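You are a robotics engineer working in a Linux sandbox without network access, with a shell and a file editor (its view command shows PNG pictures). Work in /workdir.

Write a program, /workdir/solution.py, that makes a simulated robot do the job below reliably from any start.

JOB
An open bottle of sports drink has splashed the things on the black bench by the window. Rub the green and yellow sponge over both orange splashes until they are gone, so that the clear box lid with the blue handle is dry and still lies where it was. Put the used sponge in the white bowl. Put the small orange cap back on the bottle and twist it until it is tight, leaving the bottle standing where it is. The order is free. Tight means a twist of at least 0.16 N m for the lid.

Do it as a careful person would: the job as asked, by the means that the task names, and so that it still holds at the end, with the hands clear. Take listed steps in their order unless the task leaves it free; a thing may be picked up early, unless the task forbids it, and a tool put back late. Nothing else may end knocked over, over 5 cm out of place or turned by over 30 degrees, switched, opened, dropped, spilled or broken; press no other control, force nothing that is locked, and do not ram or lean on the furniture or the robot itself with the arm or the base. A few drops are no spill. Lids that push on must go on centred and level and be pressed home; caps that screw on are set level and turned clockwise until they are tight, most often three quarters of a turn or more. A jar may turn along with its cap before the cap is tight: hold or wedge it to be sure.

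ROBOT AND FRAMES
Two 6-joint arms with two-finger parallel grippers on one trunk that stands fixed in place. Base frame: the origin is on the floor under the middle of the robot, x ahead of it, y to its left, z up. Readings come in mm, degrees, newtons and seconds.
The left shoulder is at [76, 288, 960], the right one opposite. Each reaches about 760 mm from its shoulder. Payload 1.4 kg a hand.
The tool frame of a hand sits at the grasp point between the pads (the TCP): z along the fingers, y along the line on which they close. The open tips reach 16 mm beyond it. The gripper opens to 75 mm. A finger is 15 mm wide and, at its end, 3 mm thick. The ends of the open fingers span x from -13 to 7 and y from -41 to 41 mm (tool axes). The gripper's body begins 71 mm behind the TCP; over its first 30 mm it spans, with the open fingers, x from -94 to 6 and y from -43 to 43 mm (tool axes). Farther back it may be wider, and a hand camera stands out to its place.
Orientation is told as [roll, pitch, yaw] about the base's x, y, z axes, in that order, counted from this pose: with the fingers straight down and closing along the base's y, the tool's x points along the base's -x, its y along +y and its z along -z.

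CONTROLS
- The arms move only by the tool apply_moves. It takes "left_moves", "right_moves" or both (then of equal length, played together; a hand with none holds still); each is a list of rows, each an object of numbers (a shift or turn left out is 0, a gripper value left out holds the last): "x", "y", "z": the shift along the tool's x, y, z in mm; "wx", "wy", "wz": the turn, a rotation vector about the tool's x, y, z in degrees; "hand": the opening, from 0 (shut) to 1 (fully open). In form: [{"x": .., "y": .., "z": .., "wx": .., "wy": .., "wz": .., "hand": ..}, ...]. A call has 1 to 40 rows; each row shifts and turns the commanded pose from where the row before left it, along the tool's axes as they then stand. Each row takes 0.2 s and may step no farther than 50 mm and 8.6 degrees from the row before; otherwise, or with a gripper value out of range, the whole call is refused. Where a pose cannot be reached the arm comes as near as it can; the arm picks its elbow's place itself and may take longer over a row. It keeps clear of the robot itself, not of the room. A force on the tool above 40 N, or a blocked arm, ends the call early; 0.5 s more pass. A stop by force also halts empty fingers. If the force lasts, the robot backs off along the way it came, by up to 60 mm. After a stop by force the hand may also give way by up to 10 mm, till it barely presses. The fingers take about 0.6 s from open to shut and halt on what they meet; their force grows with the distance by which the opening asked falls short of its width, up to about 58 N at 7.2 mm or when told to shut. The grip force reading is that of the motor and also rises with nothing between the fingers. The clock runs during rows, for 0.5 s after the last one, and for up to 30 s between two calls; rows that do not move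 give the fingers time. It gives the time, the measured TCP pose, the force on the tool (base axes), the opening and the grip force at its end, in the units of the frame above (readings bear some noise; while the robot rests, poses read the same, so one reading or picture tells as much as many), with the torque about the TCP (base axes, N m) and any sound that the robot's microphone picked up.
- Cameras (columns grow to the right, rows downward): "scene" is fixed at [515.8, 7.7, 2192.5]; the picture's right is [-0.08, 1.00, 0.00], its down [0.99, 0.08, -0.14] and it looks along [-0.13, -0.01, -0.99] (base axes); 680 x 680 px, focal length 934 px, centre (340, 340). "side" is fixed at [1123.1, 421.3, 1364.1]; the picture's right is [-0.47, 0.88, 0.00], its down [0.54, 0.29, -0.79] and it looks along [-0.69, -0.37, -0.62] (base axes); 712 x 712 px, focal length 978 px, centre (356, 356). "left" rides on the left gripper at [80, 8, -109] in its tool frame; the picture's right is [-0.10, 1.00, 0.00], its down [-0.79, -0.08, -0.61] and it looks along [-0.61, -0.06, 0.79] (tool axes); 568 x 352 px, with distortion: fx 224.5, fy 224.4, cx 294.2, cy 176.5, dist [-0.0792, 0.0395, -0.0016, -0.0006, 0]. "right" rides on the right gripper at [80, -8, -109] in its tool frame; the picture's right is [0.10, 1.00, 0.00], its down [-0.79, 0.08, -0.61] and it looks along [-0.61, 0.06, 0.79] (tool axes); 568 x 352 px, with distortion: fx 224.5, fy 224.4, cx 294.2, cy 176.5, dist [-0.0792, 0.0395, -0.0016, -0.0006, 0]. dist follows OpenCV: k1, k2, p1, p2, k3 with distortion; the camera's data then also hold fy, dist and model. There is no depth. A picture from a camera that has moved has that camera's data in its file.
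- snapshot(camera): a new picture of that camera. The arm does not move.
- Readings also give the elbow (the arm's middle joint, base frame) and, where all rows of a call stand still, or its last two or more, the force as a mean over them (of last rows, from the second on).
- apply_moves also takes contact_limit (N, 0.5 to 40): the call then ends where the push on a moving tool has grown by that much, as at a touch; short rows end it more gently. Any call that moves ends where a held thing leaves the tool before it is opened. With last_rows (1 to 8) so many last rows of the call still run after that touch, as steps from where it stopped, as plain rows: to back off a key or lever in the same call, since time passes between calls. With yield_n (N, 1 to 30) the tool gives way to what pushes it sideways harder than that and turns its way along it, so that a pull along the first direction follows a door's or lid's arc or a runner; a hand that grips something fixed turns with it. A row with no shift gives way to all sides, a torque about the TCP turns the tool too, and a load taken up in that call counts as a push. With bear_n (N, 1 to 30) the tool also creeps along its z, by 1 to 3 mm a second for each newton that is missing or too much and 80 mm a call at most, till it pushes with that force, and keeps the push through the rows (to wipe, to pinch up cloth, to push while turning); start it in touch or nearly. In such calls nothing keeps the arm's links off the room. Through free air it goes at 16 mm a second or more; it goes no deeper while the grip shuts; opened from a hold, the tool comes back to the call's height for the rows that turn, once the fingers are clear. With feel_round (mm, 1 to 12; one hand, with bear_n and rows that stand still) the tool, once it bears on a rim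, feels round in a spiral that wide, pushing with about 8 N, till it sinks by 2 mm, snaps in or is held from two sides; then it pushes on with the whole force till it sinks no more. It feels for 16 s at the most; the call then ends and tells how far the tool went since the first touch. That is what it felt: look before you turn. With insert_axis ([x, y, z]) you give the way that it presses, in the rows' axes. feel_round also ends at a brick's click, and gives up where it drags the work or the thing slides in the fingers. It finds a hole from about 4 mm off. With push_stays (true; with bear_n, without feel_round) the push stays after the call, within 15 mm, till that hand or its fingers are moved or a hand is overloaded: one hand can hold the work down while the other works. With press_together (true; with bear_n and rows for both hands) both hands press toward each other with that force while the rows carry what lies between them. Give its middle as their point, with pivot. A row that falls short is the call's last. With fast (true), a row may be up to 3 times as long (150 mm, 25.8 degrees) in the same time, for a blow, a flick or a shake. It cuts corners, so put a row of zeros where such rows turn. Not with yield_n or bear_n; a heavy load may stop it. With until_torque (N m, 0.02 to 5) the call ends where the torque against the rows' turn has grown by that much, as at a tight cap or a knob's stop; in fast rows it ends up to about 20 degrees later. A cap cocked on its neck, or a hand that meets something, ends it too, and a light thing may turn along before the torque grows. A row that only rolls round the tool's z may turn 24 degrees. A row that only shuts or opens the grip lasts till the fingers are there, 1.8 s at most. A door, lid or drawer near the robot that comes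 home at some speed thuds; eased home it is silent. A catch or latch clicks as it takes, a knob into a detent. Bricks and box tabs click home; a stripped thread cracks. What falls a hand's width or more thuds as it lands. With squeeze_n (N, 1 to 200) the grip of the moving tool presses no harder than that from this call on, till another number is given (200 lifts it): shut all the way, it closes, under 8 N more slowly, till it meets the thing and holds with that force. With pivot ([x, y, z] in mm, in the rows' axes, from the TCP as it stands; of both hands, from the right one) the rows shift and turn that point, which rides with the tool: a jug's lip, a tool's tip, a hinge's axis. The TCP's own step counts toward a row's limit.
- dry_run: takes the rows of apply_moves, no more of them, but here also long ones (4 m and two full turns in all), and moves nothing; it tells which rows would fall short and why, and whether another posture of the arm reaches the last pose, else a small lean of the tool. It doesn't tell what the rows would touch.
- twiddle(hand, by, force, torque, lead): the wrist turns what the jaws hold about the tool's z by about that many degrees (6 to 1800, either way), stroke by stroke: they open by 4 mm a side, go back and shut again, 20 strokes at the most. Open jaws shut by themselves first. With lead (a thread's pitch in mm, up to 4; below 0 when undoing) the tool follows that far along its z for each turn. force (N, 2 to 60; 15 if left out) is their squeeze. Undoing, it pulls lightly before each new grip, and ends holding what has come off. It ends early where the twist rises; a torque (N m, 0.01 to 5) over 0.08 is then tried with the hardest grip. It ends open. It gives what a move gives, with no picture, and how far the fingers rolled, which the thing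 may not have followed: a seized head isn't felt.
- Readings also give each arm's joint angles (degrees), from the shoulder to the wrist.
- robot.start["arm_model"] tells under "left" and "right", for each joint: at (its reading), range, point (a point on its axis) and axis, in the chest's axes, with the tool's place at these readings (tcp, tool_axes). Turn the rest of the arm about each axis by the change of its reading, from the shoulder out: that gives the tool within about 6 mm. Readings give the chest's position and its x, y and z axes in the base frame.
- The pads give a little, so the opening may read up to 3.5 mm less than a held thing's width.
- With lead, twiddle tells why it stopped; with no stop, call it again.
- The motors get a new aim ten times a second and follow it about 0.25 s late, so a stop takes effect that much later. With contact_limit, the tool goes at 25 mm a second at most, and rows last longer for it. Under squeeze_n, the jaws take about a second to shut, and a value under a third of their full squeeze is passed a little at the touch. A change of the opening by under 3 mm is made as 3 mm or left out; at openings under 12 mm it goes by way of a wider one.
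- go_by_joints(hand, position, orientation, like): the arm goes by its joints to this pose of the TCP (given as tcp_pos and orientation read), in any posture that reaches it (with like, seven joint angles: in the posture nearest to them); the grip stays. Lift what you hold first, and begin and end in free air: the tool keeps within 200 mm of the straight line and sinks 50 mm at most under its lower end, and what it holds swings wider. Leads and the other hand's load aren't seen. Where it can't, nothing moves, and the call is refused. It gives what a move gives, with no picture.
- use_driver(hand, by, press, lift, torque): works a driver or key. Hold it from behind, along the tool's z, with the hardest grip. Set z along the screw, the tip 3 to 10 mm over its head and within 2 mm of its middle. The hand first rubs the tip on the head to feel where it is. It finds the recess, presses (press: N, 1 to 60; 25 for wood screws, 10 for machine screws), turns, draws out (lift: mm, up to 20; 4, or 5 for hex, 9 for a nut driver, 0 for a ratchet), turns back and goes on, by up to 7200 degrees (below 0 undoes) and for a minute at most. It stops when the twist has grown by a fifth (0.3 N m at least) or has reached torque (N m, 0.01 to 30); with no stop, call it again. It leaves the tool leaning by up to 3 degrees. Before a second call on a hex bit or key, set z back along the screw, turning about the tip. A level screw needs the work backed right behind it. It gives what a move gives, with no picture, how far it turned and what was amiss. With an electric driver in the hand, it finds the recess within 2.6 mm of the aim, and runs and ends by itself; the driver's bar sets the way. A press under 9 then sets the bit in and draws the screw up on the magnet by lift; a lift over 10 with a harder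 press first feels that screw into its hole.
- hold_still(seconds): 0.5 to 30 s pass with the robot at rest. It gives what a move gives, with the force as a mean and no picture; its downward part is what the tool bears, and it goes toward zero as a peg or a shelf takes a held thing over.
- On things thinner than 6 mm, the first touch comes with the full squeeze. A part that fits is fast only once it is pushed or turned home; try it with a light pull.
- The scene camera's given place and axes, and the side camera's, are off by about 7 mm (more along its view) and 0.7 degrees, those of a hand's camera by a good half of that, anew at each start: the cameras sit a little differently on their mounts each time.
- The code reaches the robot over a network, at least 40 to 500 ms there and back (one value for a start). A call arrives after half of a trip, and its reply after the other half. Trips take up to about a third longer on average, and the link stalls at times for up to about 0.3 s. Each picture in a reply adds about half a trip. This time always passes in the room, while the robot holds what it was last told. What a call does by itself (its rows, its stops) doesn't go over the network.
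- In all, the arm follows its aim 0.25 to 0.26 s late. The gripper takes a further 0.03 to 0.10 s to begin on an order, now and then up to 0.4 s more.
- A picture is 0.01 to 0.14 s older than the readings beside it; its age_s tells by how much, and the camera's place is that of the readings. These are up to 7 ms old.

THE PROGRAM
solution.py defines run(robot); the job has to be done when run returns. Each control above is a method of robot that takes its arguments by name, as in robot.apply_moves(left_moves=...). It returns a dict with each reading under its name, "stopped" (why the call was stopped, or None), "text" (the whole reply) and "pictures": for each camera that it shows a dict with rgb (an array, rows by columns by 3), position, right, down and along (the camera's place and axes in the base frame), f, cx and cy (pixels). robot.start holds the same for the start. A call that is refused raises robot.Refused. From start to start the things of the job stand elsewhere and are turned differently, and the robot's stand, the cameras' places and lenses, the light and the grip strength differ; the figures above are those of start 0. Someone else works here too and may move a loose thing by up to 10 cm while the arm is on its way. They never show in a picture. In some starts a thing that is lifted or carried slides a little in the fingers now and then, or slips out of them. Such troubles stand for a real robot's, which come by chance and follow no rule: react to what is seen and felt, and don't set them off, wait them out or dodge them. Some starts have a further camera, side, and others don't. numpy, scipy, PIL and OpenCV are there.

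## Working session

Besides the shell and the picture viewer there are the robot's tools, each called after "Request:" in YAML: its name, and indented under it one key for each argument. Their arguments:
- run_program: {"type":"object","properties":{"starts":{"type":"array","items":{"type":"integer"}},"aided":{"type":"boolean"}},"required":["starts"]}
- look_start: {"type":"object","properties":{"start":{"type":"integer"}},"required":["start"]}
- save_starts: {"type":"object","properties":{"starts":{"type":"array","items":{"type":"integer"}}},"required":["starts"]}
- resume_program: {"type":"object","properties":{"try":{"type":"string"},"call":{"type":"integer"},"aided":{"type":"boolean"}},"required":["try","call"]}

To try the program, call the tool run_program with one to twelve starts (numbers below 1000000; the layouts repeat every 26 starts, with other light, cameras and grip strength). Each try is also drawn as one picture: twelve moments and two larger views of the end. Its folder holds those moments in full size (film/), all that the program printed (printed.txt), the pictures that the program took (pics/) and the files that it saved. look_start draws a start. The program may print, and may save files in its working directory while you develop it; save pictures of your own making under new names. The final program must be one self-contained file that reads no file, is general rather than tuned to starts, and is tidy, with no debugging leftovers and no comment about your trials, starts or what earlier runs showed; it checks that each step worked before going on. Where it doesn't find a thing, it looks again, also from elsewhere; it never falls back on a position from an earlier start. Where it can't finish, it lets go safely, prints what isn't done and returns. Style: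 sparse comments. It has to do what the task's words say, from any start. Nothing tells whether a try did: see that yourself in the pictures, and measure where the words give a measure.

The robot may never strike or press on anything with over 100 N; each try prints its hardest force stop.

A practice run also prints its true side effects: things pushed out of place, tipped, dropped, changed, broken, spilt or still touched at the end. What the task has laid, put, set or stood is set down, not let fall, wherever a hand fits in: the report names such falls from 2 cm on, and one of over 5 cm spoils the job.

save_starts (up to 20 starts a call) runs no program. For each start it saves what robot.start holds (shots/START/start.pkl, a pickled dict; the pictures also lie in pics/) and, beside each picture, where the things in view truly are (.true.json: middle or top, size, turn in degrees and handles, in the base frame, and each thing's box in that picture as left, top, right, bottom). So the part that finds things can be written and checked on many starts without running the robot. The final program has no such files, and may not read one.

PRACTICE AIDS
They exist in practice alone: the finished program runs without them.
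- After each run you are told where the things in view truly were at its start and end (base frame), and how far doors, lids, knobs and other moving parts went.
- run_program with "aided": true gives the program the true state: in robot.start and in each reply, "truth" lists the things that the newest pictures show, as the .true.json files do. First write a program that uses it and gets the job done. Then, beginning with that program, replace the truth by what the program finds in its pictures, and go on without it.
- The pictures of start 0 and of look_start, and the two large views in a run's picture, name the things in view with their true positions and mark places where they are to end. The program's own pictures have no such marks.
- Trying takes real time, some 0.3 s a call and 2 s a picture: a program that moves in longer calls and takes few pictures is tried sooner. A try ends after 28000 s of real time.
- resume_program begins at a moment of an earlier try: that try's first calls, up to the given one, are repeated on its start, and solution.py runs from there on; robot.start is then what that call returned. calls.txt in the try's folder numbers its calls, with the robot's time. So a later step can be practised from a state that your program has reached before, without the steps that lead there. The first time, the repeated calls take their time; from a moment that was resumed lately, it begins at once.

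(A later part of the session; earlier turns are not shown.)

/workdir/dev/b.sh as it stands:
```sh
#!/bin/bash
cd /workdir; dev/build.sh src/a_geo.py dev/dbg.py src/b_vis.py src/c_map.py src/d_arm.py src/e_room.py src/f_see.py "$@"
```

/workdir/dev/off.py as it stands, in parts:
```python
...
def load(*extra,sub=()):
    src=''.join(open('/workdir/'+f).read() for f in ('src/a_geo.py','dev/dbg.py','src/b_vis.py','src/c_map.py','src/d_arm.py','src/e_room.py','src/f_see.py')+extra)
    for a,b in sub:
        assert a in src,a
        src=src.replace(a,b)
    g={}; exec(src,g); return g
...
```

```bash
cd /workdir; grep -h "IN BOWL\|STROKE\|recentre\|SEAT" runs/031_start{0,18,20,42,31}/log.txt | tr '\n' '|' | cut -c1-3500; echo; grep -B12 -A3 TROUBLE runs/031_start31/log.txt | grep -v "pred\|cand" | cut -c1-250; echo ======; grep -B8 -A2 "TROUBLE" runs/031_start2/log.txt | grep -v "pred\|cand" | cut -c1-230 | head -50
```

```text
IN BOWL 0.7916666666666666|SEAT 0 False [ 1.4 -2.2  0. ]|SEAT 1 True [-0.2  0.5 -6.5]|STROKE 166 166 0.0|recentre 0.88 [ 0.6 -0.1] 0.59|recentre 0.81 [ 0.2 -0.3] 0.51|STROKE 97 263 0.0|recentre 1.0 [-0.2 -0.5] 0.6|recentre 0.83 [-0.1  0.2] 0.51|STROKE 13 276 0.33|recentre 0.98 [-0.5  1.1] 0.62|IN BOWL 0.020833333333333332|SEAT 0 False [ 1.4 -3.5  0. ]|SEAT 1 True [-0.3  0.6 -6.5]|STROKE 164 164 0.0|recentre 0.94 [-0.4  1.6] 0.59|recentre 0.77 [-0.1  0.4] 0.49|STROKE 102 267 0.0|recentre 0.77 [ 0.7 -1.7] 0.59|recentre 0.75 [0.  0.2] 0.48|STROKE 12 279 0.26|recentre 0.92 [0.3 1.8] 0.61|IN BOWL 0.0|SEAT 0 False [ 4.  -0.8 -0. ]|SEAT 1 True [-4.4 -0.2 -6.9]|STROKE 166 166 0.0|recentre 0.77 [-4.1 -0.9] 0.62|recentre 0.62 [-0.3 -0.7] 0.53|STROKE 112 278 0.0|recentre 0.44 [-0.1  1.9] 0.63|recentre 0.44 [-0.3  0.8] 0.52|STROKE 13 291 0.26|recentre 0.48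 [ 0.1 -0.4] 0.64|IN BOWL 0.4097222222222222|SEAT 0 False [ 2.9 -1.  -0. ]|SEAT 1 True [-0.3  0.1 -6.5]|STROKE 167 167 0.0|recentre 0.88 [ 0.9 -0.6] 0.57|recentre 1.0 [-0.1  0. ] 0.49|STROKE 90 257 0.0|recentre 1.0 [-0.4 -0.1] 0.59|recentre 0.96 [0.6 0.6] 0.49|STROKE 19 276 0.24|recentre 1.0 [-0.3  2.3] 0.61|IN BOWL 0.8888888888888888|SEAT 0 False [ 4.6  4.9 -0. ]|SEAT 1 True [-0.5 -0.2 -6.5]|recentre 0.73 [-2.6  1.4] 0.55|recentre 0.69 [-0.4  1.5] 0.47|STROKE 167 167 0.0|recentre 0.98 [ 0.3 -1.9] 0.58|recentre 0.88 [0.5 0.1] 0.46|STROKE 36 203 0.0|recentre 0.96 [-0.7 -0.9] 0.56|recentre 0.85 [ 0.6 -0.2] 0.46|STROKE 20 223 0.23|recentre 0.96 [-3.4 -1.6] 0.59|

#158  r 4  t288 [406.4 -190.8 662.2] [3.6 -40 98.7] F [-1.7 1.4 28.9] M [0.33 -0.2 -0.08] op 30.2 33.2  (404,-174,653,126,0) (404,-174,546,-3,0) 
#159  r 2  t289 [405.1 -191 660.9] [4 -40 98.4] F [-2.1 1 29] M [0.43 -0.29 -0.03] op 30.2 33.6  (405,-174,653,126,0) (404,-174,546,-3,0) 
#160  r 2  t290 [404.6 -190.4 660.2] [4.1 -40.1 98.4] F [-1.7 1.3 30.3] M [0.36 -0.28 0] op 30.2 33.2  (405,-174,653,126,0) (405,-174,546,-3,0) 
#161  r 2  t291 [402.8 -191.2 660.8] [4 -39.6 90.9] F [2.1 0.8 28.1] M [0.35 -0.24 0.1] op 30.2 33.4  (404,-174,653,119,0) (404,-174,546,-3,0) 
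#162  r 2  t292 [398.7 -190.3 659.6] [4.6 -39.4 83] F [1.5 -0.3 25.4] M [0.46 -0.33 0.06] op 30.2 33.3  (405,-174,653,111,0) (404,-174,546,-3,0) 
#163  r 2  t294 [395.9 -189.9 658] [4.2 -39.2 75.6] F [1.5 -0.9 25.7] M [0.56 -0.38 0.12] op 30.2 33.3  (405,-174,653,103,0) (404,-174,546,-3,0) 
#164  r 2  t295 [393.2 -189.9 656.4] [4 -38.9 68.4] F [2.4 0.5 24.5] M [0.51 -0.26 0.11] op 30.2 33.2  (404,-174,653,96,0) (404,-174,546,-3,0) 
#165  r 2  t296 [390.6 -189.4 654.7] [3.7 -38.3 61] F [1.8 -0.1 23.5] M [0.48 -0.44 0.13] op 30.2 33.1  (404,-174,653,88,0) (404,-174,546,-3,0) 
#166  r 2  t297 [386.2 -189.6 651.3] [3.4 -37.5 53.7] F [3.1 0.6 26.6] M [0.36 -0.4 0.07] op 30.2 33.1  (404,-174,652,81,0) (404,-174,546,-3,0) 
#167  r 2  t298 [384.3 -188.4 649.7] [2.8 -37.8 46.8] F [2 0 29.3] M [0.36 -0.53 0.1] op 30.2 33.7  (404,-174,652,73,0) (404,-174,546,-3,0) 
#168  r 2  t300 [390 -183.7 655.1] [1.3 -40.6 41.1] F [-2.5 -0.2 5.2] M [0.05 -0.06 -0.02] op 30.2 33.3 STOP stopped in row 2 (right hand): the arm was blocked; the commanded pose is now the measured one (400,-174,652,66,0) (400,-174,546,-3,0) ['stop
#169 go_by_joints r 0 {'hand': 'right', 'position': [390.0, -183.7, 655.1], 'orientation': [1.3, -40.6, 41.1], 'like': [13.1, 52.3, 0.0, 139.0, -48.0, 71.0, -22.1]} t301 [390.4 -183.3 655.5] [1.4 -40.7 41] F [0.4 -0.9 2.1] M [0.02 0.03 0.08] op 30.2 
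TROUBLE stopped in row 2 (right hand): the arm was blocked; the commanded pose is now the measured one
#170 hold_still r 0 {'seconds': 0.5} t302 [390.5 -183.6 655.5] [1.3 -40.7 41] F [-0.3 -0.7 0.9] M [0.02 0.03 0.01] op 30.2 33.3  (400,-174,652,67,0) (400,-174,546,-3,0) ['stops so far: 1']
#171 go_by_joints r 0 {'hand': 'right', 'position': [390.5, -183.6, 655.5], 'orientation': [1.3, -40.7, 41.0], 'like': [13.0, 52.3, 0.0, 139.1, -48.1, 71.0, -22.1]} t303 [390.5 -183.9 655.5] [1.3 -40.7 41] F [-1.2 -0.1 0] M [0.04 -0.04 0.01] op 30.2 
#172  r 1  t305 [390.5 -184 655.5] [1.3 -40.7 41] F [0 0.3 0] M [0 0.01 0] op 55.1 0.1  (401,-174,652,67,0) (401,-174,546,-3,0) ['stops so far: 1']
======
#29 snap left
  pick 0.79 [-0.  -0.   0.  -1.9 -1.  -0.9]
#30  l 8  t46 [436.2 147.5 465.5] [-0.4 -14.5 -16.1] F [-0.7 -0.1 0.2] M [0 0.06 -0.01] op 75.0 0.0  (447,146,456) (441,-18,463,92,0) 
#31  l 5  t48 [433.6 147.2 465] [-0.4 -14.4 -16.2] F [-0.2 -0.2 -1.4] M [0 -0.02 -0.03] op 75.0 0.1  (447,146,456) (441,-18,463,92,0) 
#32  l 5  t50 [440.5 144.5 467.2] [-0.8 -15.3 -16.1] F [2.8 -0.1 -4.4] M [0.01 0.03 0] op 75.0 0.1  (447,146,456) (441,-18,463,92,0) 
#33  l 2  t51 [436.4 148.1 466.2] [-0.4 -14.5 -16.1] F [1.4 -2.2 -3.1] M [-0.02 0.03 0.05] op 75.0 0.0  (447,146,456) (441,-18,463,92,0) 
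#34  l 1 {'squeeze_n': 200} t52 [437.1 148 466.7] [-0.4 -14.6 -16] F [0.8 -1.3 -0.7] M [-0.02 -0.11 0.02] op 41.8 7.6 STOP stopped in row 1 (left hand): the held thing left the tool; the commanded pose is now the measured one (448
#35 go_by_joints l 0 {'hand': 'left', 'position': [437.1, 148.0, 466.7], 'orientation': [-0.4, -14.6, -16.0], 'like': [21.8, 94.5, 0.0, 74.7, -3.7, 91.0, 5.6]} t52 [436.7 147.6 466.5] [-0.4 -14.6 -16.1] F [-0.8 -0.3 -0.2] M [0.01 
TROUBLE stopped in row 1 (left hand): the held thing left the tool; the commanded pose is now the measured one
#36 hold_still r 0 {'seconds': 0.5} t54 [329 -331.7 847.8] [-0.2 0.4 -0.2] F [-0.3 0.7 1.1] M [0.01 0 0] op 75.0 0.1  (448,147,456) (441,-18,463,92,0) 
#37 go_by_joints l 0 {'hand': 'left', 'position': [436.8, 147.6, 466.6], 'orientation': [-0.4, -14.6, -16.1], 'like': [21.9, 94.5, 0.0, 74.7, -3.7, 91.0, 5.6]} t54 [436.8 147.6 466.6] [-0.4 -14.6 -16.1] F [-0.2 0.1 1.6] M [0 -0.08
--
  pick 0.86 [-0.  -0.   0.  -0.7  1.2 -1.9]
#56  l 8  t82 [435.8 149.1 467.4] [-0.4 -14.3 -16.1] F [1.9 -1.5 -4] M [-0.01 0.06 -0.03] op 74.8 0.1  (448,147,456) (441,-18,463,92,0) 
#57  l 5  t84 [439.7 146.3 468.3] [-0.8 -15 -16] F [-1.8 1.2 3] M [-0.01 0.01 -0.05] op 74.8 0.1  (448,147,456) (441,-18,463,92,0) 
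#58  l 1 {'squeeze_n': 200} t85 [440 146.3 468.4] [-0.9 -15.1 -15.9] F [-2.8 -0.2 4] M [-0.01 0.01 -0.01] op 43.0 6.6  (448,147,456) (441,-18,463,92,0) 
  grip [1.2 0.  0.4] 43.0
#59  l 6  t87 [439.1 146.8 486.5] [-0.9 -15.1 -15.9] F [1.8 -0.8 -4.4] M [0.01 -0.04 0.06] op 42.8 5.6  (446,148,471) (441,-18,463,92,0) 
#60  l 2  t89 [435.3 147.7 513.9] [-0.8 -14.6 -15.9] F [-0.3 0 -0.3] M [0 -0.03 0.04] op 41.5 6.4 STOP stopped in row 2 (left hand): the held thing left the tool; the commanded pose is now the measured one (443,149,498) (441,-18,4
#61 go_by_joints l 0 {'hand': 'left', 'position': [435.3, 147.7, 513.9], 'orientation': [-0.8, -14.6, -15.9], 'like': [21.7, 84.1, 0.0, 85.3, -4.0, 90.6, 5.6]} t90 [435.2 147.7 513.9] [-0.8 -14.6 -15.9] F [-0.2 0 -0.1] M [0.06 -0.
TROUBLE stopped in row 2 (left hand): the held thing left the tool; the commanded pose is now the measured one
#62 hold_still r 0 {'seconds': 0.5} t91 [328.9 -331.7 847.8] [-0.2 0.4 -0.3] F [0.1 -0.5 0.1] M [0 -0.02 0] op 75.0 0.1  (443,149,498) (441,-18,463,92,0) 
#63 go_by_joints l 0 {'hand': 'left', 'position': [435.2, 147.7, 513.9], 'orientation': [-0.8, -14.6, -15.9], 'like': [21.7, 84.1, 0.0, 85.3, -4.0, 90.6, 5.6]} t92 [435.2 147.7 513.9] [-0.8 -14.6 -15.9] F [0.2 -0.4 -0.3] M [0.01 0
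--
TROUBLE things are not where they were
#122 hold_still r 0 {'seconds': 0.5} t189 [328.9 -331.7 847.7] [-0.2 0.4 -0.3] F [0.3 0.2 0.9] M [0 0.02 -0.01] op 75.0 0.0  (437,-10,520) (472,-67,463,92,0) 
#123 go_by_joints l 0 {'hand': 'left', 'position': [429.1, -11.5, 538.5], 'orientation': [-1.2, -15.3, -40.3], 'like': [39.7, 89.9, 0.0, 59.0, 15.8, 88.6, -0.6]} t190 [429 -10.9 538.1] [-1.2 -15.2 -40.3] F [-1.2 0.6 0] M [-0.03 -0
--
#161 snap scene
TROUBLE no room for the hand at the sponge
#162 hold_still r 0 {'seconds': 0.5} t253 [325.2 -331.7 858.2] [0.2 2.7 0.8] F [2.2 0.2 -0.8] M [0.01 -0.01 -0.04] op 74.5 0.2  (413,90,456) (472,-67,463,92,0) 
#163 go_by_joints l 0 {'hand': 'left', 'position': [338.5, 328.8, 855.4], 'orientation': [-0.7, -0.8, -0.6], 'like': [-5.5, 17.0, 0.0, 114.2, 48.1, 89.2, -6.1]} t254 [338.6 328.6 855.2] [-0.7 -0.8 -0.6] F [0.4 -0.1 0.5] M [-0.03 0
--
   feel [ 0.2  1.7 -1.9]
#188  l 3  t292 [458.3 -62.6 477.2] [-0.4 -31.1 -42.4] F [-1.9 2.5 6.5] M [-0.01 -0.02 -0.04] op 42.5 6.0  (467,-59,464) (472,-67,463,92,0) 
   feel [-0.5  0.4 -2. ]
#189  l 2  t293 [460.3 -63.1 479.1] [-0.2 -32.1 -42.4] F [5.3 -4.6 -4.8] M [0.03 0.04 0.01] op 42.5 6.3  (468,-60,465) (472,-67,463,92,0) 
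#190  l 1  t294 [461.1 -63 479.2] [-0.2 -32.2 -42.3] F [3.5 -3.4 -3.6] M [0.03 0.07 0.01] op 74.5 0.0  (469,-61,465) (472,-67,463,92,0) 
#191  l 10  t297 [458.4 -61 529.9] [-0.2 -31.7 -42.5] F [4.3 -3.5 -4] M [0.04 0.05 -0.03] op 74.5 0.0  (469,-61,465) (472,-67,463,92,0) 
#192 snap left
IN BOWL 0.2361111111111111
TROUBLE the sponge is not in the bowl
#193 hold_still r 0 {'seconds': 0.5} t298 [324.4 -332.7 858.6] [0.4 2.6 0.6] F [1.8 -0.2 -0.1] M [-0.07 -0.02 -0.03] op 74.5 0.2  (469,-61,465) (472,-67,463,92,0) 
#194 go_by_joints l 0 {'hand': 'left', 'position': [458.3, -61.0, 529.9], 'orientation': [-0.2, -31.7, -42.5], 'like': [42.1, 92.6, 0.0, 60.4, -4.6, 89.6, -0.4]} t299 [458.1 -60.4 529.3] [-0.2 -31.6 -42.5] F [1.4 -1.9 -0.7] M [0.0
--
#202 snap scene
TROUBLE no room for the hand at the sponge
#203 hold_still r 0 {'seconds': 0.5} t312 [324.3 -332.8 858.8] [0.5 2.6 0.6] F [1.8 -0.1 0.2] M [-0.01 0.01 -0.05] op 74.5 0.0  (469,-61,465) (472,-67,463,92,0) 
#204 go_by_joints r 0 {'hand': 'right', 'position': [324.3, -332.8, 858.8], 'orientation': [0.5, 2.6, 0.6], 'like': [-6.1, 16.9, 0.0, 114.1, 51.6, 89.9, -6.7]} t313 [324.5 -332.7 858.7] [0.4 2.6 0.6] F [-0.7 0.2 0] M [-0.03 0.01 0
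--
```

View /workdir/runs/031_start2/film.png

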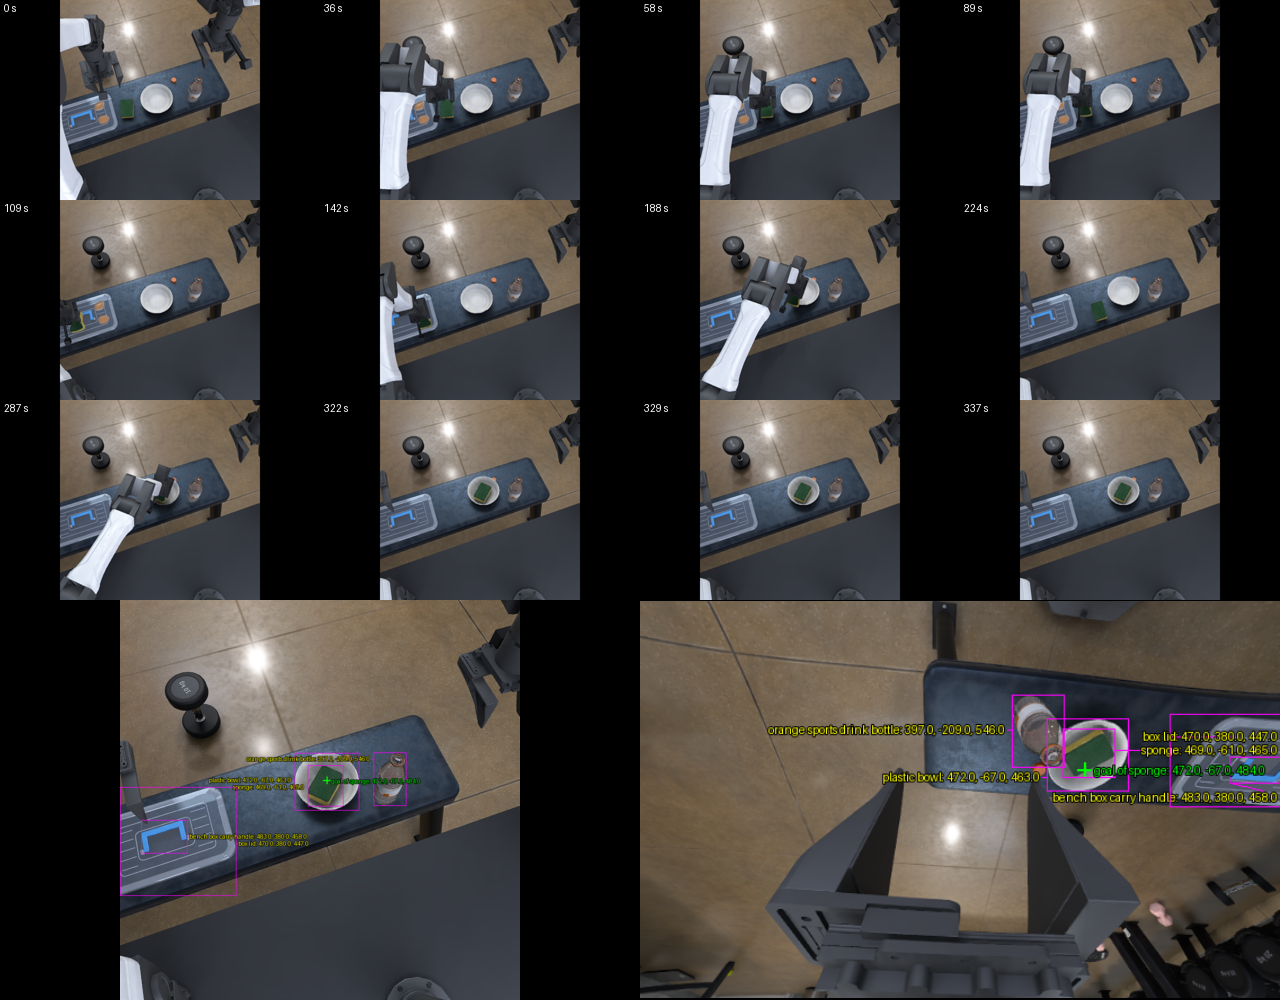

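```bash
cd /workdir; grep "^grasp\|PASS" runs/031_start{0,18,20,42,31,2}/log.txt; grep -A12 "TROUBLE things" runs/031_start2/log.txt | cut -c1-200 | head -20; grep -B14 "TROUBLE things" runs/031_start2/log.txt | cut -c1-200; python - <<'EOF'
import json,numpy as np
for s in range(40):
    j=json.load(open(f'shots/{s}/pics/000_scene.json')); print(s,np.round(j['position']).astype(int).tolist(),round(j['f']),end='; ')
EOF
```

```text
runs/031_start0/log.txt:grasp left [10. 20.  0.] 20 17
runs/031_start0/log.txt:grasp 52.1 -20 20
runs/031_start18/log.txt:grasp left [286.  40. -12.] 20 17
runs/031_start18/log.txt:grasp 33.222892275091034 -40 20
runs/031_start20/log.txt:grasp left [346.  40.   0.] 14 11
runs/031_start20/log.txt:grasp 40.79386064231556 10 30
runs/031_start20/log.txt:grasp 44.312144359479426 70 5
runs/031_start42/log.txt:grasp left [17. 30.  0.] 20 15
runs/031_start42/log.txt:grasp 55.0 0 15
runs/031_start31/log.txt:grasp left [297.  25.   0.] 15 15
runs/031_start31/log.txt:grasp 36.88176628149946 70 40
runs/031_start2/log.txt:grasp left [345.  15.   0.] 19 16
runs/031_start2/log.txt:grasp left [345.  15.   0.] 19 17
runs/031_start2/log.txt:PASS [404.18933639  90.41750466] -1.3379161752111095
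runs/031_start2/log.txt:grasp left [-1. 30.  0.] 20 9
runs/031_start2/log.txt:grasp -1 0 0
runs/031_start2/log.txt:grasp -1 0 0
runs/031_start2/log.txt:grasp -1 0 0
runs/031_start2/log.txt:grasp -1 0 0
runs/031_start2/log.txt:grasp -1 0 0
runs/031_start2/log.txt:grasp -1 0 0
TROUBLE things are not where they were
#122 hold_still r 0 {'seconds': 0.5} t189 [328.9 -331.7 847.7] [-0.2 0.4 -0.3] F [0.3 0.2 0.9] M [0 0.02 -0.01] op 75.0 0.0  (437,-10,520) (472,-67,463,92,0) 
#123 go_by_joints l 0 {'hand': 'left', 'position': [429.1, -11.5, 538.5], 'orientation': [-1.2, -15.3, -40.3], 'like': [39.7, 89.9, 0.0, 59.0, 15.8, 88.6, -0.6]} t190 [429 -10.9 538.1] [-1.2 -15.2 -40
#124  l 9  t192 [427.7 -9.2 573.9] [-1.2 -14.8 -40.3] F [4.7 -3.1 -4.6] M [0.01 -0.03 -0.03] op 41.5 6.0  (435,-8,555) (472,-67,463,92,0) 
#125 snap left
    pred bowl 0.06 2 31 [-0.1 -0.   0.5 -1.5 -0.6 -1. ]
    cand bowl 0.7 0.42 [ 652. -216.] False
    cand bowl 0.56 0.42 [572.  56.] False
    pred cap 0.0 0 0 [0. 0. 0. 0. 0. 0.]
    cand cap 0.56 0.22 [ 374. -306.] False
    cand cap 0.37 0.35 [610. 172.] False
    pred bottle 0.92 37 40 [ 1.3  0.5  0.2  0.7 -1.4  0.6]
    pred lid 0.0 0 0 [0. 0. 0. 0. 0. 0.]
    pred bottle 0.0 0 0 [0. 0. 0. 0. 0. 0.]
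    pred lid 0.0 0 0 [0. 0. 0. 0. 0. 0.]
    cand lid 0.52 0.3 [362. -57.] False
    cand lid 0.36 0.21 [ 365. -195.] False
#121 snap scene
    pred bowl 0.22 6 27 [ 0.1  0.  -0.3  1.6 -4.3  1.6]
    cand bowl 0.58 0.2 [400. 244.] False
    cand bowl 0.49 0.11 [ 308. -452.] False
    pred cap 0.56 19 34 [-0.  -0.   0.   0.1  0.6 -0.1]
    cand cap 0.73 0.59 [ 526. -147.] True
    pred bottle 0.72 29 40 [-0.1 -0.2  0.2 -0.2 -0.2  1.5]
    pred lid 0.55 43 78 [-0.8  0.7 -0.3  0.2 -0.8 -2.9]
    cand lid 0.93 0.59 [461. 381.] True
    cand lid 0.39 0.13 [449. 456.] False
TROUBLE things are not where they were
0 [516, 8, 2192] 934; 1 [104, 78, 1420] 777; 2 [57, 95, 1408] 658; 3 [441, 243, 1446] 707; 4 [620, 161, 1397] 692; 5 [511, 132, 1800] 934; 6 [77, 78, 1424] 645; 7 [234, 69, 1447] 690; 8 [725, -241, 1752] 934; 9 [190, -100, 1436] 627; 10 [131, -56, 1411] 757; 11 [77, -94, 1427] 626; 12 [414, -256, 1802] 934; 13 [452, -340, 2204] 934; 14 [776, -28, 1747] 934; 15 [221, -57, 1459] 628; 16 [108, -49, 1462] 694; 17 [106, -39, 1422] 685; 18 [101, -2, 1407] 718; 19 [54, -120, 1428] 613; 20 [495, -237, 1441] 763; 21 [104, -134, 1434] 682; 22 [711, 118, 1746] 934; 23 [178, -25, 1475] 655; 24 [172, -62, 1464] 610; 25 [183, -22, 1446] 752; 26 [519, 8, 1788] 934; 27 [39, 73, 1396] 709; 28 [92, 125, 1416] 740; 29 [93, -35, 1440] 692; 30 [518, 56, 1438] 680; 31 [501, 244, 1424] 683; 32 [706, 79, 1782] 934; 33 [177, 20, 1439] 765; 34 [812, -93, 2168] 934; 35 [168, -111, 1430] 641; 36 [193, -7, 1432] 750; 37 [20, -4, 1479] 292; 38 [512, -14, 1444] 700; 39 [380, 87, 1556] 753; 
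```

```bash
cd /workdir; ls; ls src dev runs | head -100; wc -l src/*; cat dev/all.sh
```

```text
__pycache__
dev
old
pics
runs
shots
solution.py
src
start0
dev:
all.sh
b.sh
base.py
build.sh
cal.pkl
cal.py
cal2.py
common.py
cs.sh
dbg.py
e1.py
e10.py
e11.py
e12.py
e13.py
e14.py
e15.py
e16.py
e17.py
e18.py
e2.py
e3.py
e4.py
e5.py
e6.py
e7.py
e8.py
e9.py
kin.py
lay.py
log.txt
m0.png
m1.png
mm.py
mont.py
off.py
pic.py
replay.py
sp.pkl
sum.py
t1.py
t10.py
t11.py
t12.py
t13.py
t14.py
t15.py
t16.py
t17.py
t18.py
t19.py
t2.py
t20.py
t21.py
t22.py
t3.py
t4.py
t5.py
t6.py
t7.py
t8.py
t9.py
tip.py
tip2.py
vis.py

runs:
003_start0
004_start16
004_start19
004_start24
004_start7
005_start24
006_start19
006_start24
007_start19
007_start24
008_start24
009_start0
009_start1
009_start12
009_start13
009_start16
009_start18
009_start19
009_start20
009_start3
009_start4
009_start7
009_start9
010_start0
010_start16
011_start0
012_start0
013_start0
014_start0
015_start0
016_start0
016_start16
  119 src/a_geo.py
  229 src/b_vis.py
  103 src/c_map.py
  150 src/d_arm.py
   67 src/e_room.py
  265 src/f_see.py
  228 src/g_cap.py
  188 src/h_wipe.py
   48 src/i_run.py
 1397 total
#!/bin/bash
cd /workdir; dev/b.sh src/h_wipe.py src/g_cap.py src/i_run.py
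```

```bash
cd /workdir; cat src/a_geo.py src/b_vis.py
```

```text
import cv2
import numpy as np
from scipy.ndimage import gaussian_filter1d, map_coordinates
from scipy.spatial.transform import Rotation

# Lengths in mm, angles in degrees, forces in N; a pose is a 4x4 matrix in the base frame.
BENCH = 440.0
UP = np.array([0.0, 0.0, 1.0])
FINGERS_DOWN = np.diag([-1.0, 1.0, -1.0])
ARM_ROOT = {"left": np.array([60.0, 300.0, 960.0]), "right": np.array([60.0, -300.0, 960.0])}
UPPER_ARM, FOREARM, WRIST_LINK, SHOULDER_OFFSET = 264.0, 252.2, 73.9, 20.0
WRIST_IN_TOOL = np.array([-44.0, 0.0, -166.4])
FULL_OPENING = 75.0


def unit(v):
    return v / (np.linalg.norm(v, axis=-1, keepdims=True) + 1e-12)


def wrap(angle, period=360.0):
    return (angle + period / 2) % period - period / 2


def rot(vector):
    return Rotation.from_rotvec(np.asarray(vector, float), degrees=True).as_matrix()


def rotvec(matrix):
    return Rotation.from_matrix(matrix).as_rotvec(degrees=True)


def pose(position=(0, 0, 0), matrix=None):
    T = np.eye(4)
    T[:3, 3] = position
    if matrix is not None:
        T[:3, :3] = matrix
    return T


def inverse(T):
    return pose(-T[:3, :3].T @ T[:3, 3], T[:3, :3].T)


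def apply(T, points):
    return np.asarray(points, float) @ T[:3, :3].T + T[:3, 3]


def shifted(T, shift):
    return pose(T[:3, 3] + shift, T[:3, :3])


def nudged(T, twist):
    """T turned about its own origin by twist[:3] and shifted by twist[3:], in base axes."""
    return pose(T[:3, 3] + twist[3:], rot(twist[:3]) @ T[:3, :3])


def twist_between(A, B):
    return np.r_[rotvec(B[:3, :3] @ A[:3, :3].T), B[:3, 3] - A[:3, 3]]


def heading(T):
    return np.degrees(np.arctan2(T[1, 0], T[0, 0]))


def bearing(side, point):
    x, y = point[:2] - ARM_ROOT[side][:2]
    return np.degrees(np.arctan2(y, x))


def lean(yaw, tilt):
    """Tool axes with the fingers leaning by tilt from straight down toward the bearing yaw."""
    return rot([0, 0, yaw]) @ rot([0, -tilt, 0]) @ FINGERS_DOWN


class Posture:
    """The arm's joints for a tool pose."""

    def __init__(self, side, T):
        x, _, z = T[:3, :3].T
        root, wrist = ARM_ROOT[side], apply(T, WRIST_IN_TOOL)
        out = unit((wrist - root) * [1, 1, 0])
        across = np.array([-out[1], out[0], 0.0])
        link = unit(z - (z @ across) * across)
        shoulder, knuckle = root + SHOULDER_OFFSET * out, wrist - WRIST_LINK * link
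        span = knuckle - shoulder
        self.stretch = np.linalg.norm(span)
        cosine = (self.stretch ** 2 - UPPER_ARM ** 2 - FOREARM ** 2) / (2 * UPPER_ARM * FOREARM)
        bend = np.arccos(np.clip(cosine, -1, 1))
        rise = np.arctan2(span[2], span @ out) + np.arctan2(
            FOREARM * np.sin(bend), UPPER_ARM + FOREARM * np.cos(bend))
        elbow = shoulder + UPPER_ARM * (np.cos(rise) * out + np.sin(rise) * UP)
        swing = np.cross(across, link)
        pitch = np.arctan2(link @ out, link[2]) % (2 * np.pi)
        self.joints = np.degrees([
            np.arctan2(out[1], out[0]), np.pi / 2 - rise, bend, pitch - np.pi / 2 + rise - bend,
            np.arcsin(z @ across), np.arctan2(x @ np.cross(z, swing), x @ swing)]) + [0, 0, 13.7, -13.7, 0, 0]
        self.axes = np.array([UP, across, across, across, -swing, z])
        self.points = np.array([root, shoulder, elbow, knuckle, wrist, wrist])
        self.T, self.tcp = T, T[:3, 3]

    def jacobian(self):
        return np.vstack([self.axes.T, np.radians(np.cross(self.axes, self.tcp - self.points)).T])

    def bent(self, angles):
        """The tool's pose after the joints have turned by these angles."""
        T = self.T
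        for axis, point, angle in list(zip(self.axes, self.points, angles))[::-1]:
            T = pose(point, rot(axis * angle)) @ pose(-point) @ T
        return T

    def torques(self, force, point):
        """What each joint gives, in N m, for the tool to push with this force at this point."""
        return (np.cross(self.axes, point - self.points) @ force) / 1000

    def reachable(self, stretch=508.0, roll=110.0):
        q = np.abs(self.joints)
        return self.stretch < stretch and q[2] < 165 and q[3] < 82 and q[4] < 75 and q[5] < roll


def circle(radius, z, n=48):
    a = (np.arange(n) + 0.5) * 2 * np.pi / n
    return np.c_[radius * np.cos(a), radius * np.sin(a), np.full(n, float(z))]


def turned(*profile):
    return np.vstack([circle(radius, z) for radius, z in profile])


def slab(length, width, corner, *heights):
    c = turned(*[(corner, z) for z in heights])
    return c + np.sign(c) * [length / 2 - corner, width / 2 - corner, 0]


def finger_end(sign, opening):
    corners = np.array([[4.3, 0, 15.8], [4.3, 2.6, 15.8], [-8, 0, 15.8], [-8, 2.6, 15.8],
                        [4.6, 0, 2], [4.6, 6.0, 2], [-12, 0, 2], [-12, 6.0, 2]])
    return (corners + [0, opening / 2, 0]) * [1, sign, 1]


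def finger_hull(sign, opening):
    corners = np.array([[6, 0, -71], [6, 28, -71], [-80, 0, -71], [-80, 28, -71]])
    return np.vstack([finger_end(sign, opening), (corners + [0, opening / 2, 0]) * [1, sign, 1]])


CAP_HEIGHT, CAP_RADIUS = 13.0, 15.7
RING_HEIGHT, BOTTLE_HEIGHT, BOTTLE_RADIUS = 200.0, 213.0, 32.0
SPONGE_SIZE = np.array([90.0, 60.0, 32.0])
BOWL_RADIUS, BOWL_HEIGHT = 84.0, 46.0
LID_HEIGHT = 13.0

# For each thing: the convex parts whose outlines show, as (colour, points, samples).
PARTS = {
    "bowl": [("white", turned((BOWL_RADIUS, BOWL_HEIGHT), (76, 30), (66, 15), (46, 0)), 60)],
    "sponge": [("green", slab(90, 60, 6, 26, 32), 48)],
    "cap": [("orange", turned((CAP_RADIUS, 0.9), (CAP_RADIUS, 10.9), (CAP_RADIUS - 1.2, 12.1)), 40)],
    "bottle": [("orange", turned((16, RING_HEIGHT - 1.5), (16, RING_HEIGHT + 1.5)), 40)],
    "lid": [("blue", slab(55, 110, 1, 15, 21) + [3, 0, 0], 40), ("grey", slab(212, 336, 34, 0, 10), 60)],
}
TURNS = {"sponge": np.arange(0, 180, 10), "lid": np.arange(0, 360, 10)}


def stencil(name, x, y):
    """How the thing looks from above: (height, colour, picture)."""
    r = np.hypot(x, y)
    if name == "bowl":
        return BOWL_HEIGHT, "white", r < BOWL_RADIUS
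    if name == "sponge":
        return SPONGE_SIZE[2], "green", (abs(x) < 45) & (abs(y) < 30)
    if name == "cap":
        return CAP_HEIGHT / 2, "orange", r < CAP_RADIUS
    if name == "bottle":
        return RING_HEIGHT, "orange", np.exp(-((r - 14.8) / 2.2) ** 2)
    return 20.0, "blue", (abs(x - 3) < 27.5) & (abs(y) < 55) & ((x > 16) | (abs(y) > 41))


STENCIL_SIZE = {"bowl": (100, 4.0), "sponge": (66, 3.0), "cap": (27, 1.5), "bottle": (23, 1.0), "lid": (72, 3.0)}


class View:
    """A picture; T is the camera's pose, and for a hand camera `reading` is the tool's as read."""

    def __init__(self, name, picture, reading=None, opening=None):
        self.name, self.reading, self.opening = name, reading, opening
        self.rgb = np.asarray(picture["rgb"], np.float32)
        self.size = np.array(self.rgb.shape[1::-1])
        u, _, vt = np.linalg.svd(np.array([picture["right"], picture["down"], picture["along"]], float).T)
        self.given = self.T = pose(picture["position"], u @ vt)
        self.f = float(picture["f"])
        self.K = np.array([[self.f, 0, picture["cx"] - 0.5], [0, picture.get("fy", self.f), picture["cy"] - 0.5],
                           [0, 0, 1]])
        self.dist = np.array(picture.get("dist", np.zeros(5)), float)
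        self.clear = np.ones(self.rgb.shape[:2], np.uint8)
        r, g, b = cv2.GaussianBlur(self.rgb, (0, 0), 0.6).transpose(2, 0, 1)
        self.colour = {"white": np.minimum(np.minimum(r, g), b), "green": np.minimum(g - r, g - b), "blue": b - r,
                       "orange": r - g, "grey": (r + g + b) / 3, "dark": -r}

    def project(self, points):
        C = apply(inverse(self.T), points)
        depth = np.maximum(C[..., 2], 1e-3)
        x, y = C[..., 0] / depth, C[..., 1] / depth
        r = np.minimum(x * x + y * y, 6.0)
        k1, k2, p1, p2, k3 = self.dist
        gain = 1 + r * (k1 + r * (k2 + r * k3))
        xy = np.stack([x * gain + 2 * p1 * x * y + p2 * (r + 2 * x * x),
                       y * gain + p1 * (r + 2 * y * y) + 2 * p2 * x * y], -1)
        return np.clip(xy * np.diag(self.K)[:2] + self.K[:2, 2], -1e4, 1e4)

    def rays(self, pixels):
        """Directions in the camera's own axes."""
        xy = cv2.undistortPointsIter(np.asarray(pixels, float).reshape(-1, 1, 2), self.K, self.dist, None, None,
                                     (3, 30, 1e-6)).reshape(-1, 2)
        return unit(np.c_[xy, np.ones(len(xy))])

    def sees(self, points):
        uv = self.project(points)
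        return map_coordinates(self.clear, [uv[..., 1], uv[..., 0]], order=0) > 0

    def hide(self, points, margin=3):
        """Mark the pixels behind a convex body as blocked."""
        rim = self.outline(points, 60)[0]
        if len(rim):
            blocked = np.zeros_like(self.clear)
            cv2.fillPoly(blocked, [np.round(self.project(rim)).astype(np.int32)], 1)
            self.clear &= 1 - cv2.dilate(blocked, np.ones((2 * margin + 1,) * 2, np.uint8))

    def sample(self, image, points):
        uv = self.project(points).astype(np.float32)
        return cv2.remap(image, uv[..., 0], uv[..., 1], cv2.INTER_LINEAR)

    def outline(self, points, count):
        """Points spread along the silhouette of a convex body, and its outward normals in the picture."""
        C = apply(inverse(self.T), points)
        points, C = points[C[:, 2] > 10], C[C[:, 2] > 10]
        if len(points) < 4:
            return np.zeros((0, 3)), np.zeros((0, 2))
        xy = (C[:, :2] / C[:, 2:]).astype(np.float32)
        hull = cv2.convexHull(xy, returnPoints=False)[:, 0]
        hull = np.r_[hull, hull[0]]
        length = np.r_[0, np.cumsum(np.linalg.norm(np.diff(xy[hull], axis=0), axis=1))]
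        at = (np.arange(count) + 0.5) / count * length[-1]
        k = np.searchsorted(length, at) - 1
        a, b = points[hull[k]], points[hull[k + 1]]
        rim = a + ((at - length[k]) / (length[k + 1] - length[k]))[:, None] * (b - a)
        along = unit(self.project(rim + 0.01 * (b - a)) - self.project(rim))
        return rim, np.c_[along[:, 1], -along[:, 0]]

    def edges(self, colour, rim, normals, reach):
        """For each rim point the steepest fall of the colour near it, as a plane through the camera."""
        uv, steps = self.project(rim), np.arange(-reach - 2, reach + 2.01, 0.25)
        line = uv[:, None] + steps[None, :, None] * normals[:, None]
        where = [line[..., 1], line[..., 0]]
        visible = map_coordinates(self.clear, where, order=0).all(1)
        profile = map_coordinates(self.colour[colour], where, order=1, mode="nearest")
        fall = -4 * gaussian_filter1d(profile, 3, axis=1, order=1, mode="nearest")
        k, i = np.argmax(fall[:, 8:-8], 1) + 8, np.arange(len(uv))
        a, b, c = fall[i, k - 1], fall[i, k], fall[i, k + 1]
        typical = np.percentile(b[visible], 75) if visible.any() else 0
        found = visible & (b > max(2.0, 0.3 * typical)) & (b >= a) & (b >= c)
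        edge = uv + (steps[k] + 0.125 * (a - c) / np.minimum(a - 2 * b + c, -1e-9))[:, None] * normals
        edge[~found] = self.size / 2
        ray = self.rays(edge)
        plane = unit(np.cross(ray, self.rays(edge + normals[:, ::-1] * [-1, 1]) - ray))
        outward = self.rays(edge + normals) - ray
        return plane / ((plane * outward).sum(1, keepdims=True) + 1e-12), found, visible


class Sight:
    """Edges of one thing in one view: its own points, and the planes in which they were seen."""

    def __init__(self, view, parts, T, reach, keep=None):
        self.view, self.parts, self.keep = view, parts, keep
        points, planes, self.visible, self.total = [np.zeros((0, 3))], [np.zeros((0, 3))], 0, 0
        for colour, body, count in parts:
            rim, normals = view.outline(apply(T, body), count)
            if keep is not None and len(rim):
                wanted = keep(rim)
                rim, normals = rim[wanted], normals[wanted]
            self.total += len(rim)
            if len(rim):
                plane, found, visible = view.edges(colour, rim, normals, reach)
                points.append(apply(inverse(T), rim[found]))
                planes.append(plane[found])
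                self.visible += visible.sum()
        self.points, self.planes = np.vstack(points), np.vstack(planes)

    def misfit(self, T):
        """Pixels by which the outline at T lies outside the edges, and their slope for a twist of T."""
        points = apply(T, self.points)
        ray = points - self.view.T[:3, 3]
        slope = self.planes @ self.view.T[:3, :3].T / np.linalg.norm(ray, axis=1, keepdims=True)
        return (slope * ray).sum(1), np.c_[np.radians(np.cross(points - T[:3, 3], slope)), slope]


NARROW, WIDE = (6, 4, 2.5, 2, 1.5), (12, 8, 4, 2.5, 2, 1.5)


def flat(spread):
    """The spread of a thing that can only slide."""
    return np.array([0, 0, 0, spread, spread, 0.0])


def match(view, parts, T, spread, reaches=NARROW, keep=None):
    """Fit a thing's pose to its edges; spread is how far each part of the twist may be off."""
    twist, prior = np.zeros(6), np.diag(1 / np.maximum(spread, 1e-3) ** 2)
    for reach in reaches:
        sight = Sight(view, parts, nudged(T, twist), reach, keep)
        for _ in range(4):
            error, slope = sight.misfit(nudged(T, twist))
            weight = 1 / (1 + (error / max(0.5, reach / 3)) ** 2) / 0.7 ** 2
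            twist = twist - np.linalg.solve(slope.T * weight @ slope + prior,
                                            slope.T @ (weight * error) + prior @ twist)
    sight.T = nudged(T, twist)
    sight.good = int((abs(sight.misfit(sight.T)[0]) < 0.9).sum())
    sight.quality = sight.good / max(sight.visible, 0.4 * sight.total, 1)
    return sight


def candidates(view, name, zone, count=3):
    """Places where a thing's stencil matches the picture spread out at the thing's height."""
    half, step = STENCIL_SIZE[name]
    height, colour, _ = stencil(name, 0.0, 0.0)
    x0, x1, y0, y1 = zone
    X, Y = np.meshgrid(np.arange(x0 - half, x1 + half, step), np.arange(y0 - half, y1 + half, step), indexing="ij")
    grid = np.stack([X, Y, np.full_like(X, BENCH + height)], -1)
    tone = view.colour[colour] if colour == "white" else view.colour[colour] / (view.colour["grey"] + 30) * 150
    plan = view.sample(np.maximum(tone, 0) * view.clear, grid)
    offsets = np.arange(-int(half / step), int(half / step) + 1) * step
    x, y = np.meshgrid(offsets, offsets, indexing="ij")
    turns = TURNS.get(name, [0])
    scores = []
    for turn in turns:
        c, s = np.cos(np.radians(turn)), np.sin(np.radians(turn))
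        shape = stencil(name, c * x + s * y, c * y - s * x)[2].astype(np.float32)
        shape -= shape.mean()
        contrast = cv2.matchTemplate(plan, shape, cv2.TM_CCORR) / (shape ** 2).sum()
        likeness = np.maximum(cv2.matchTemplate(plan, shape, cv2.TM_CCOEFF_NORMED), 0)
        scores.append(likeness * np.clip(contrast / 25, 0, 1))
    score, best = np.max(scores, 0), np.argmax(scores, 0)
    found = []
    for _ in range(count):
        i, j = np.unravel_index(np.argmax(score), score.shape)
        if score[i, j] > 0.3:
            place = [X[i, j] - offsets[0], Y[i, j] - offsets[0], BENCH]
            found.append((float(score[i, j]), pose(place, rot([0, 0, turns[best[i, j]]]))))
        cv2.circle(score, (int(j), int(i)), int(half / step), 0, -1)
    return found
```

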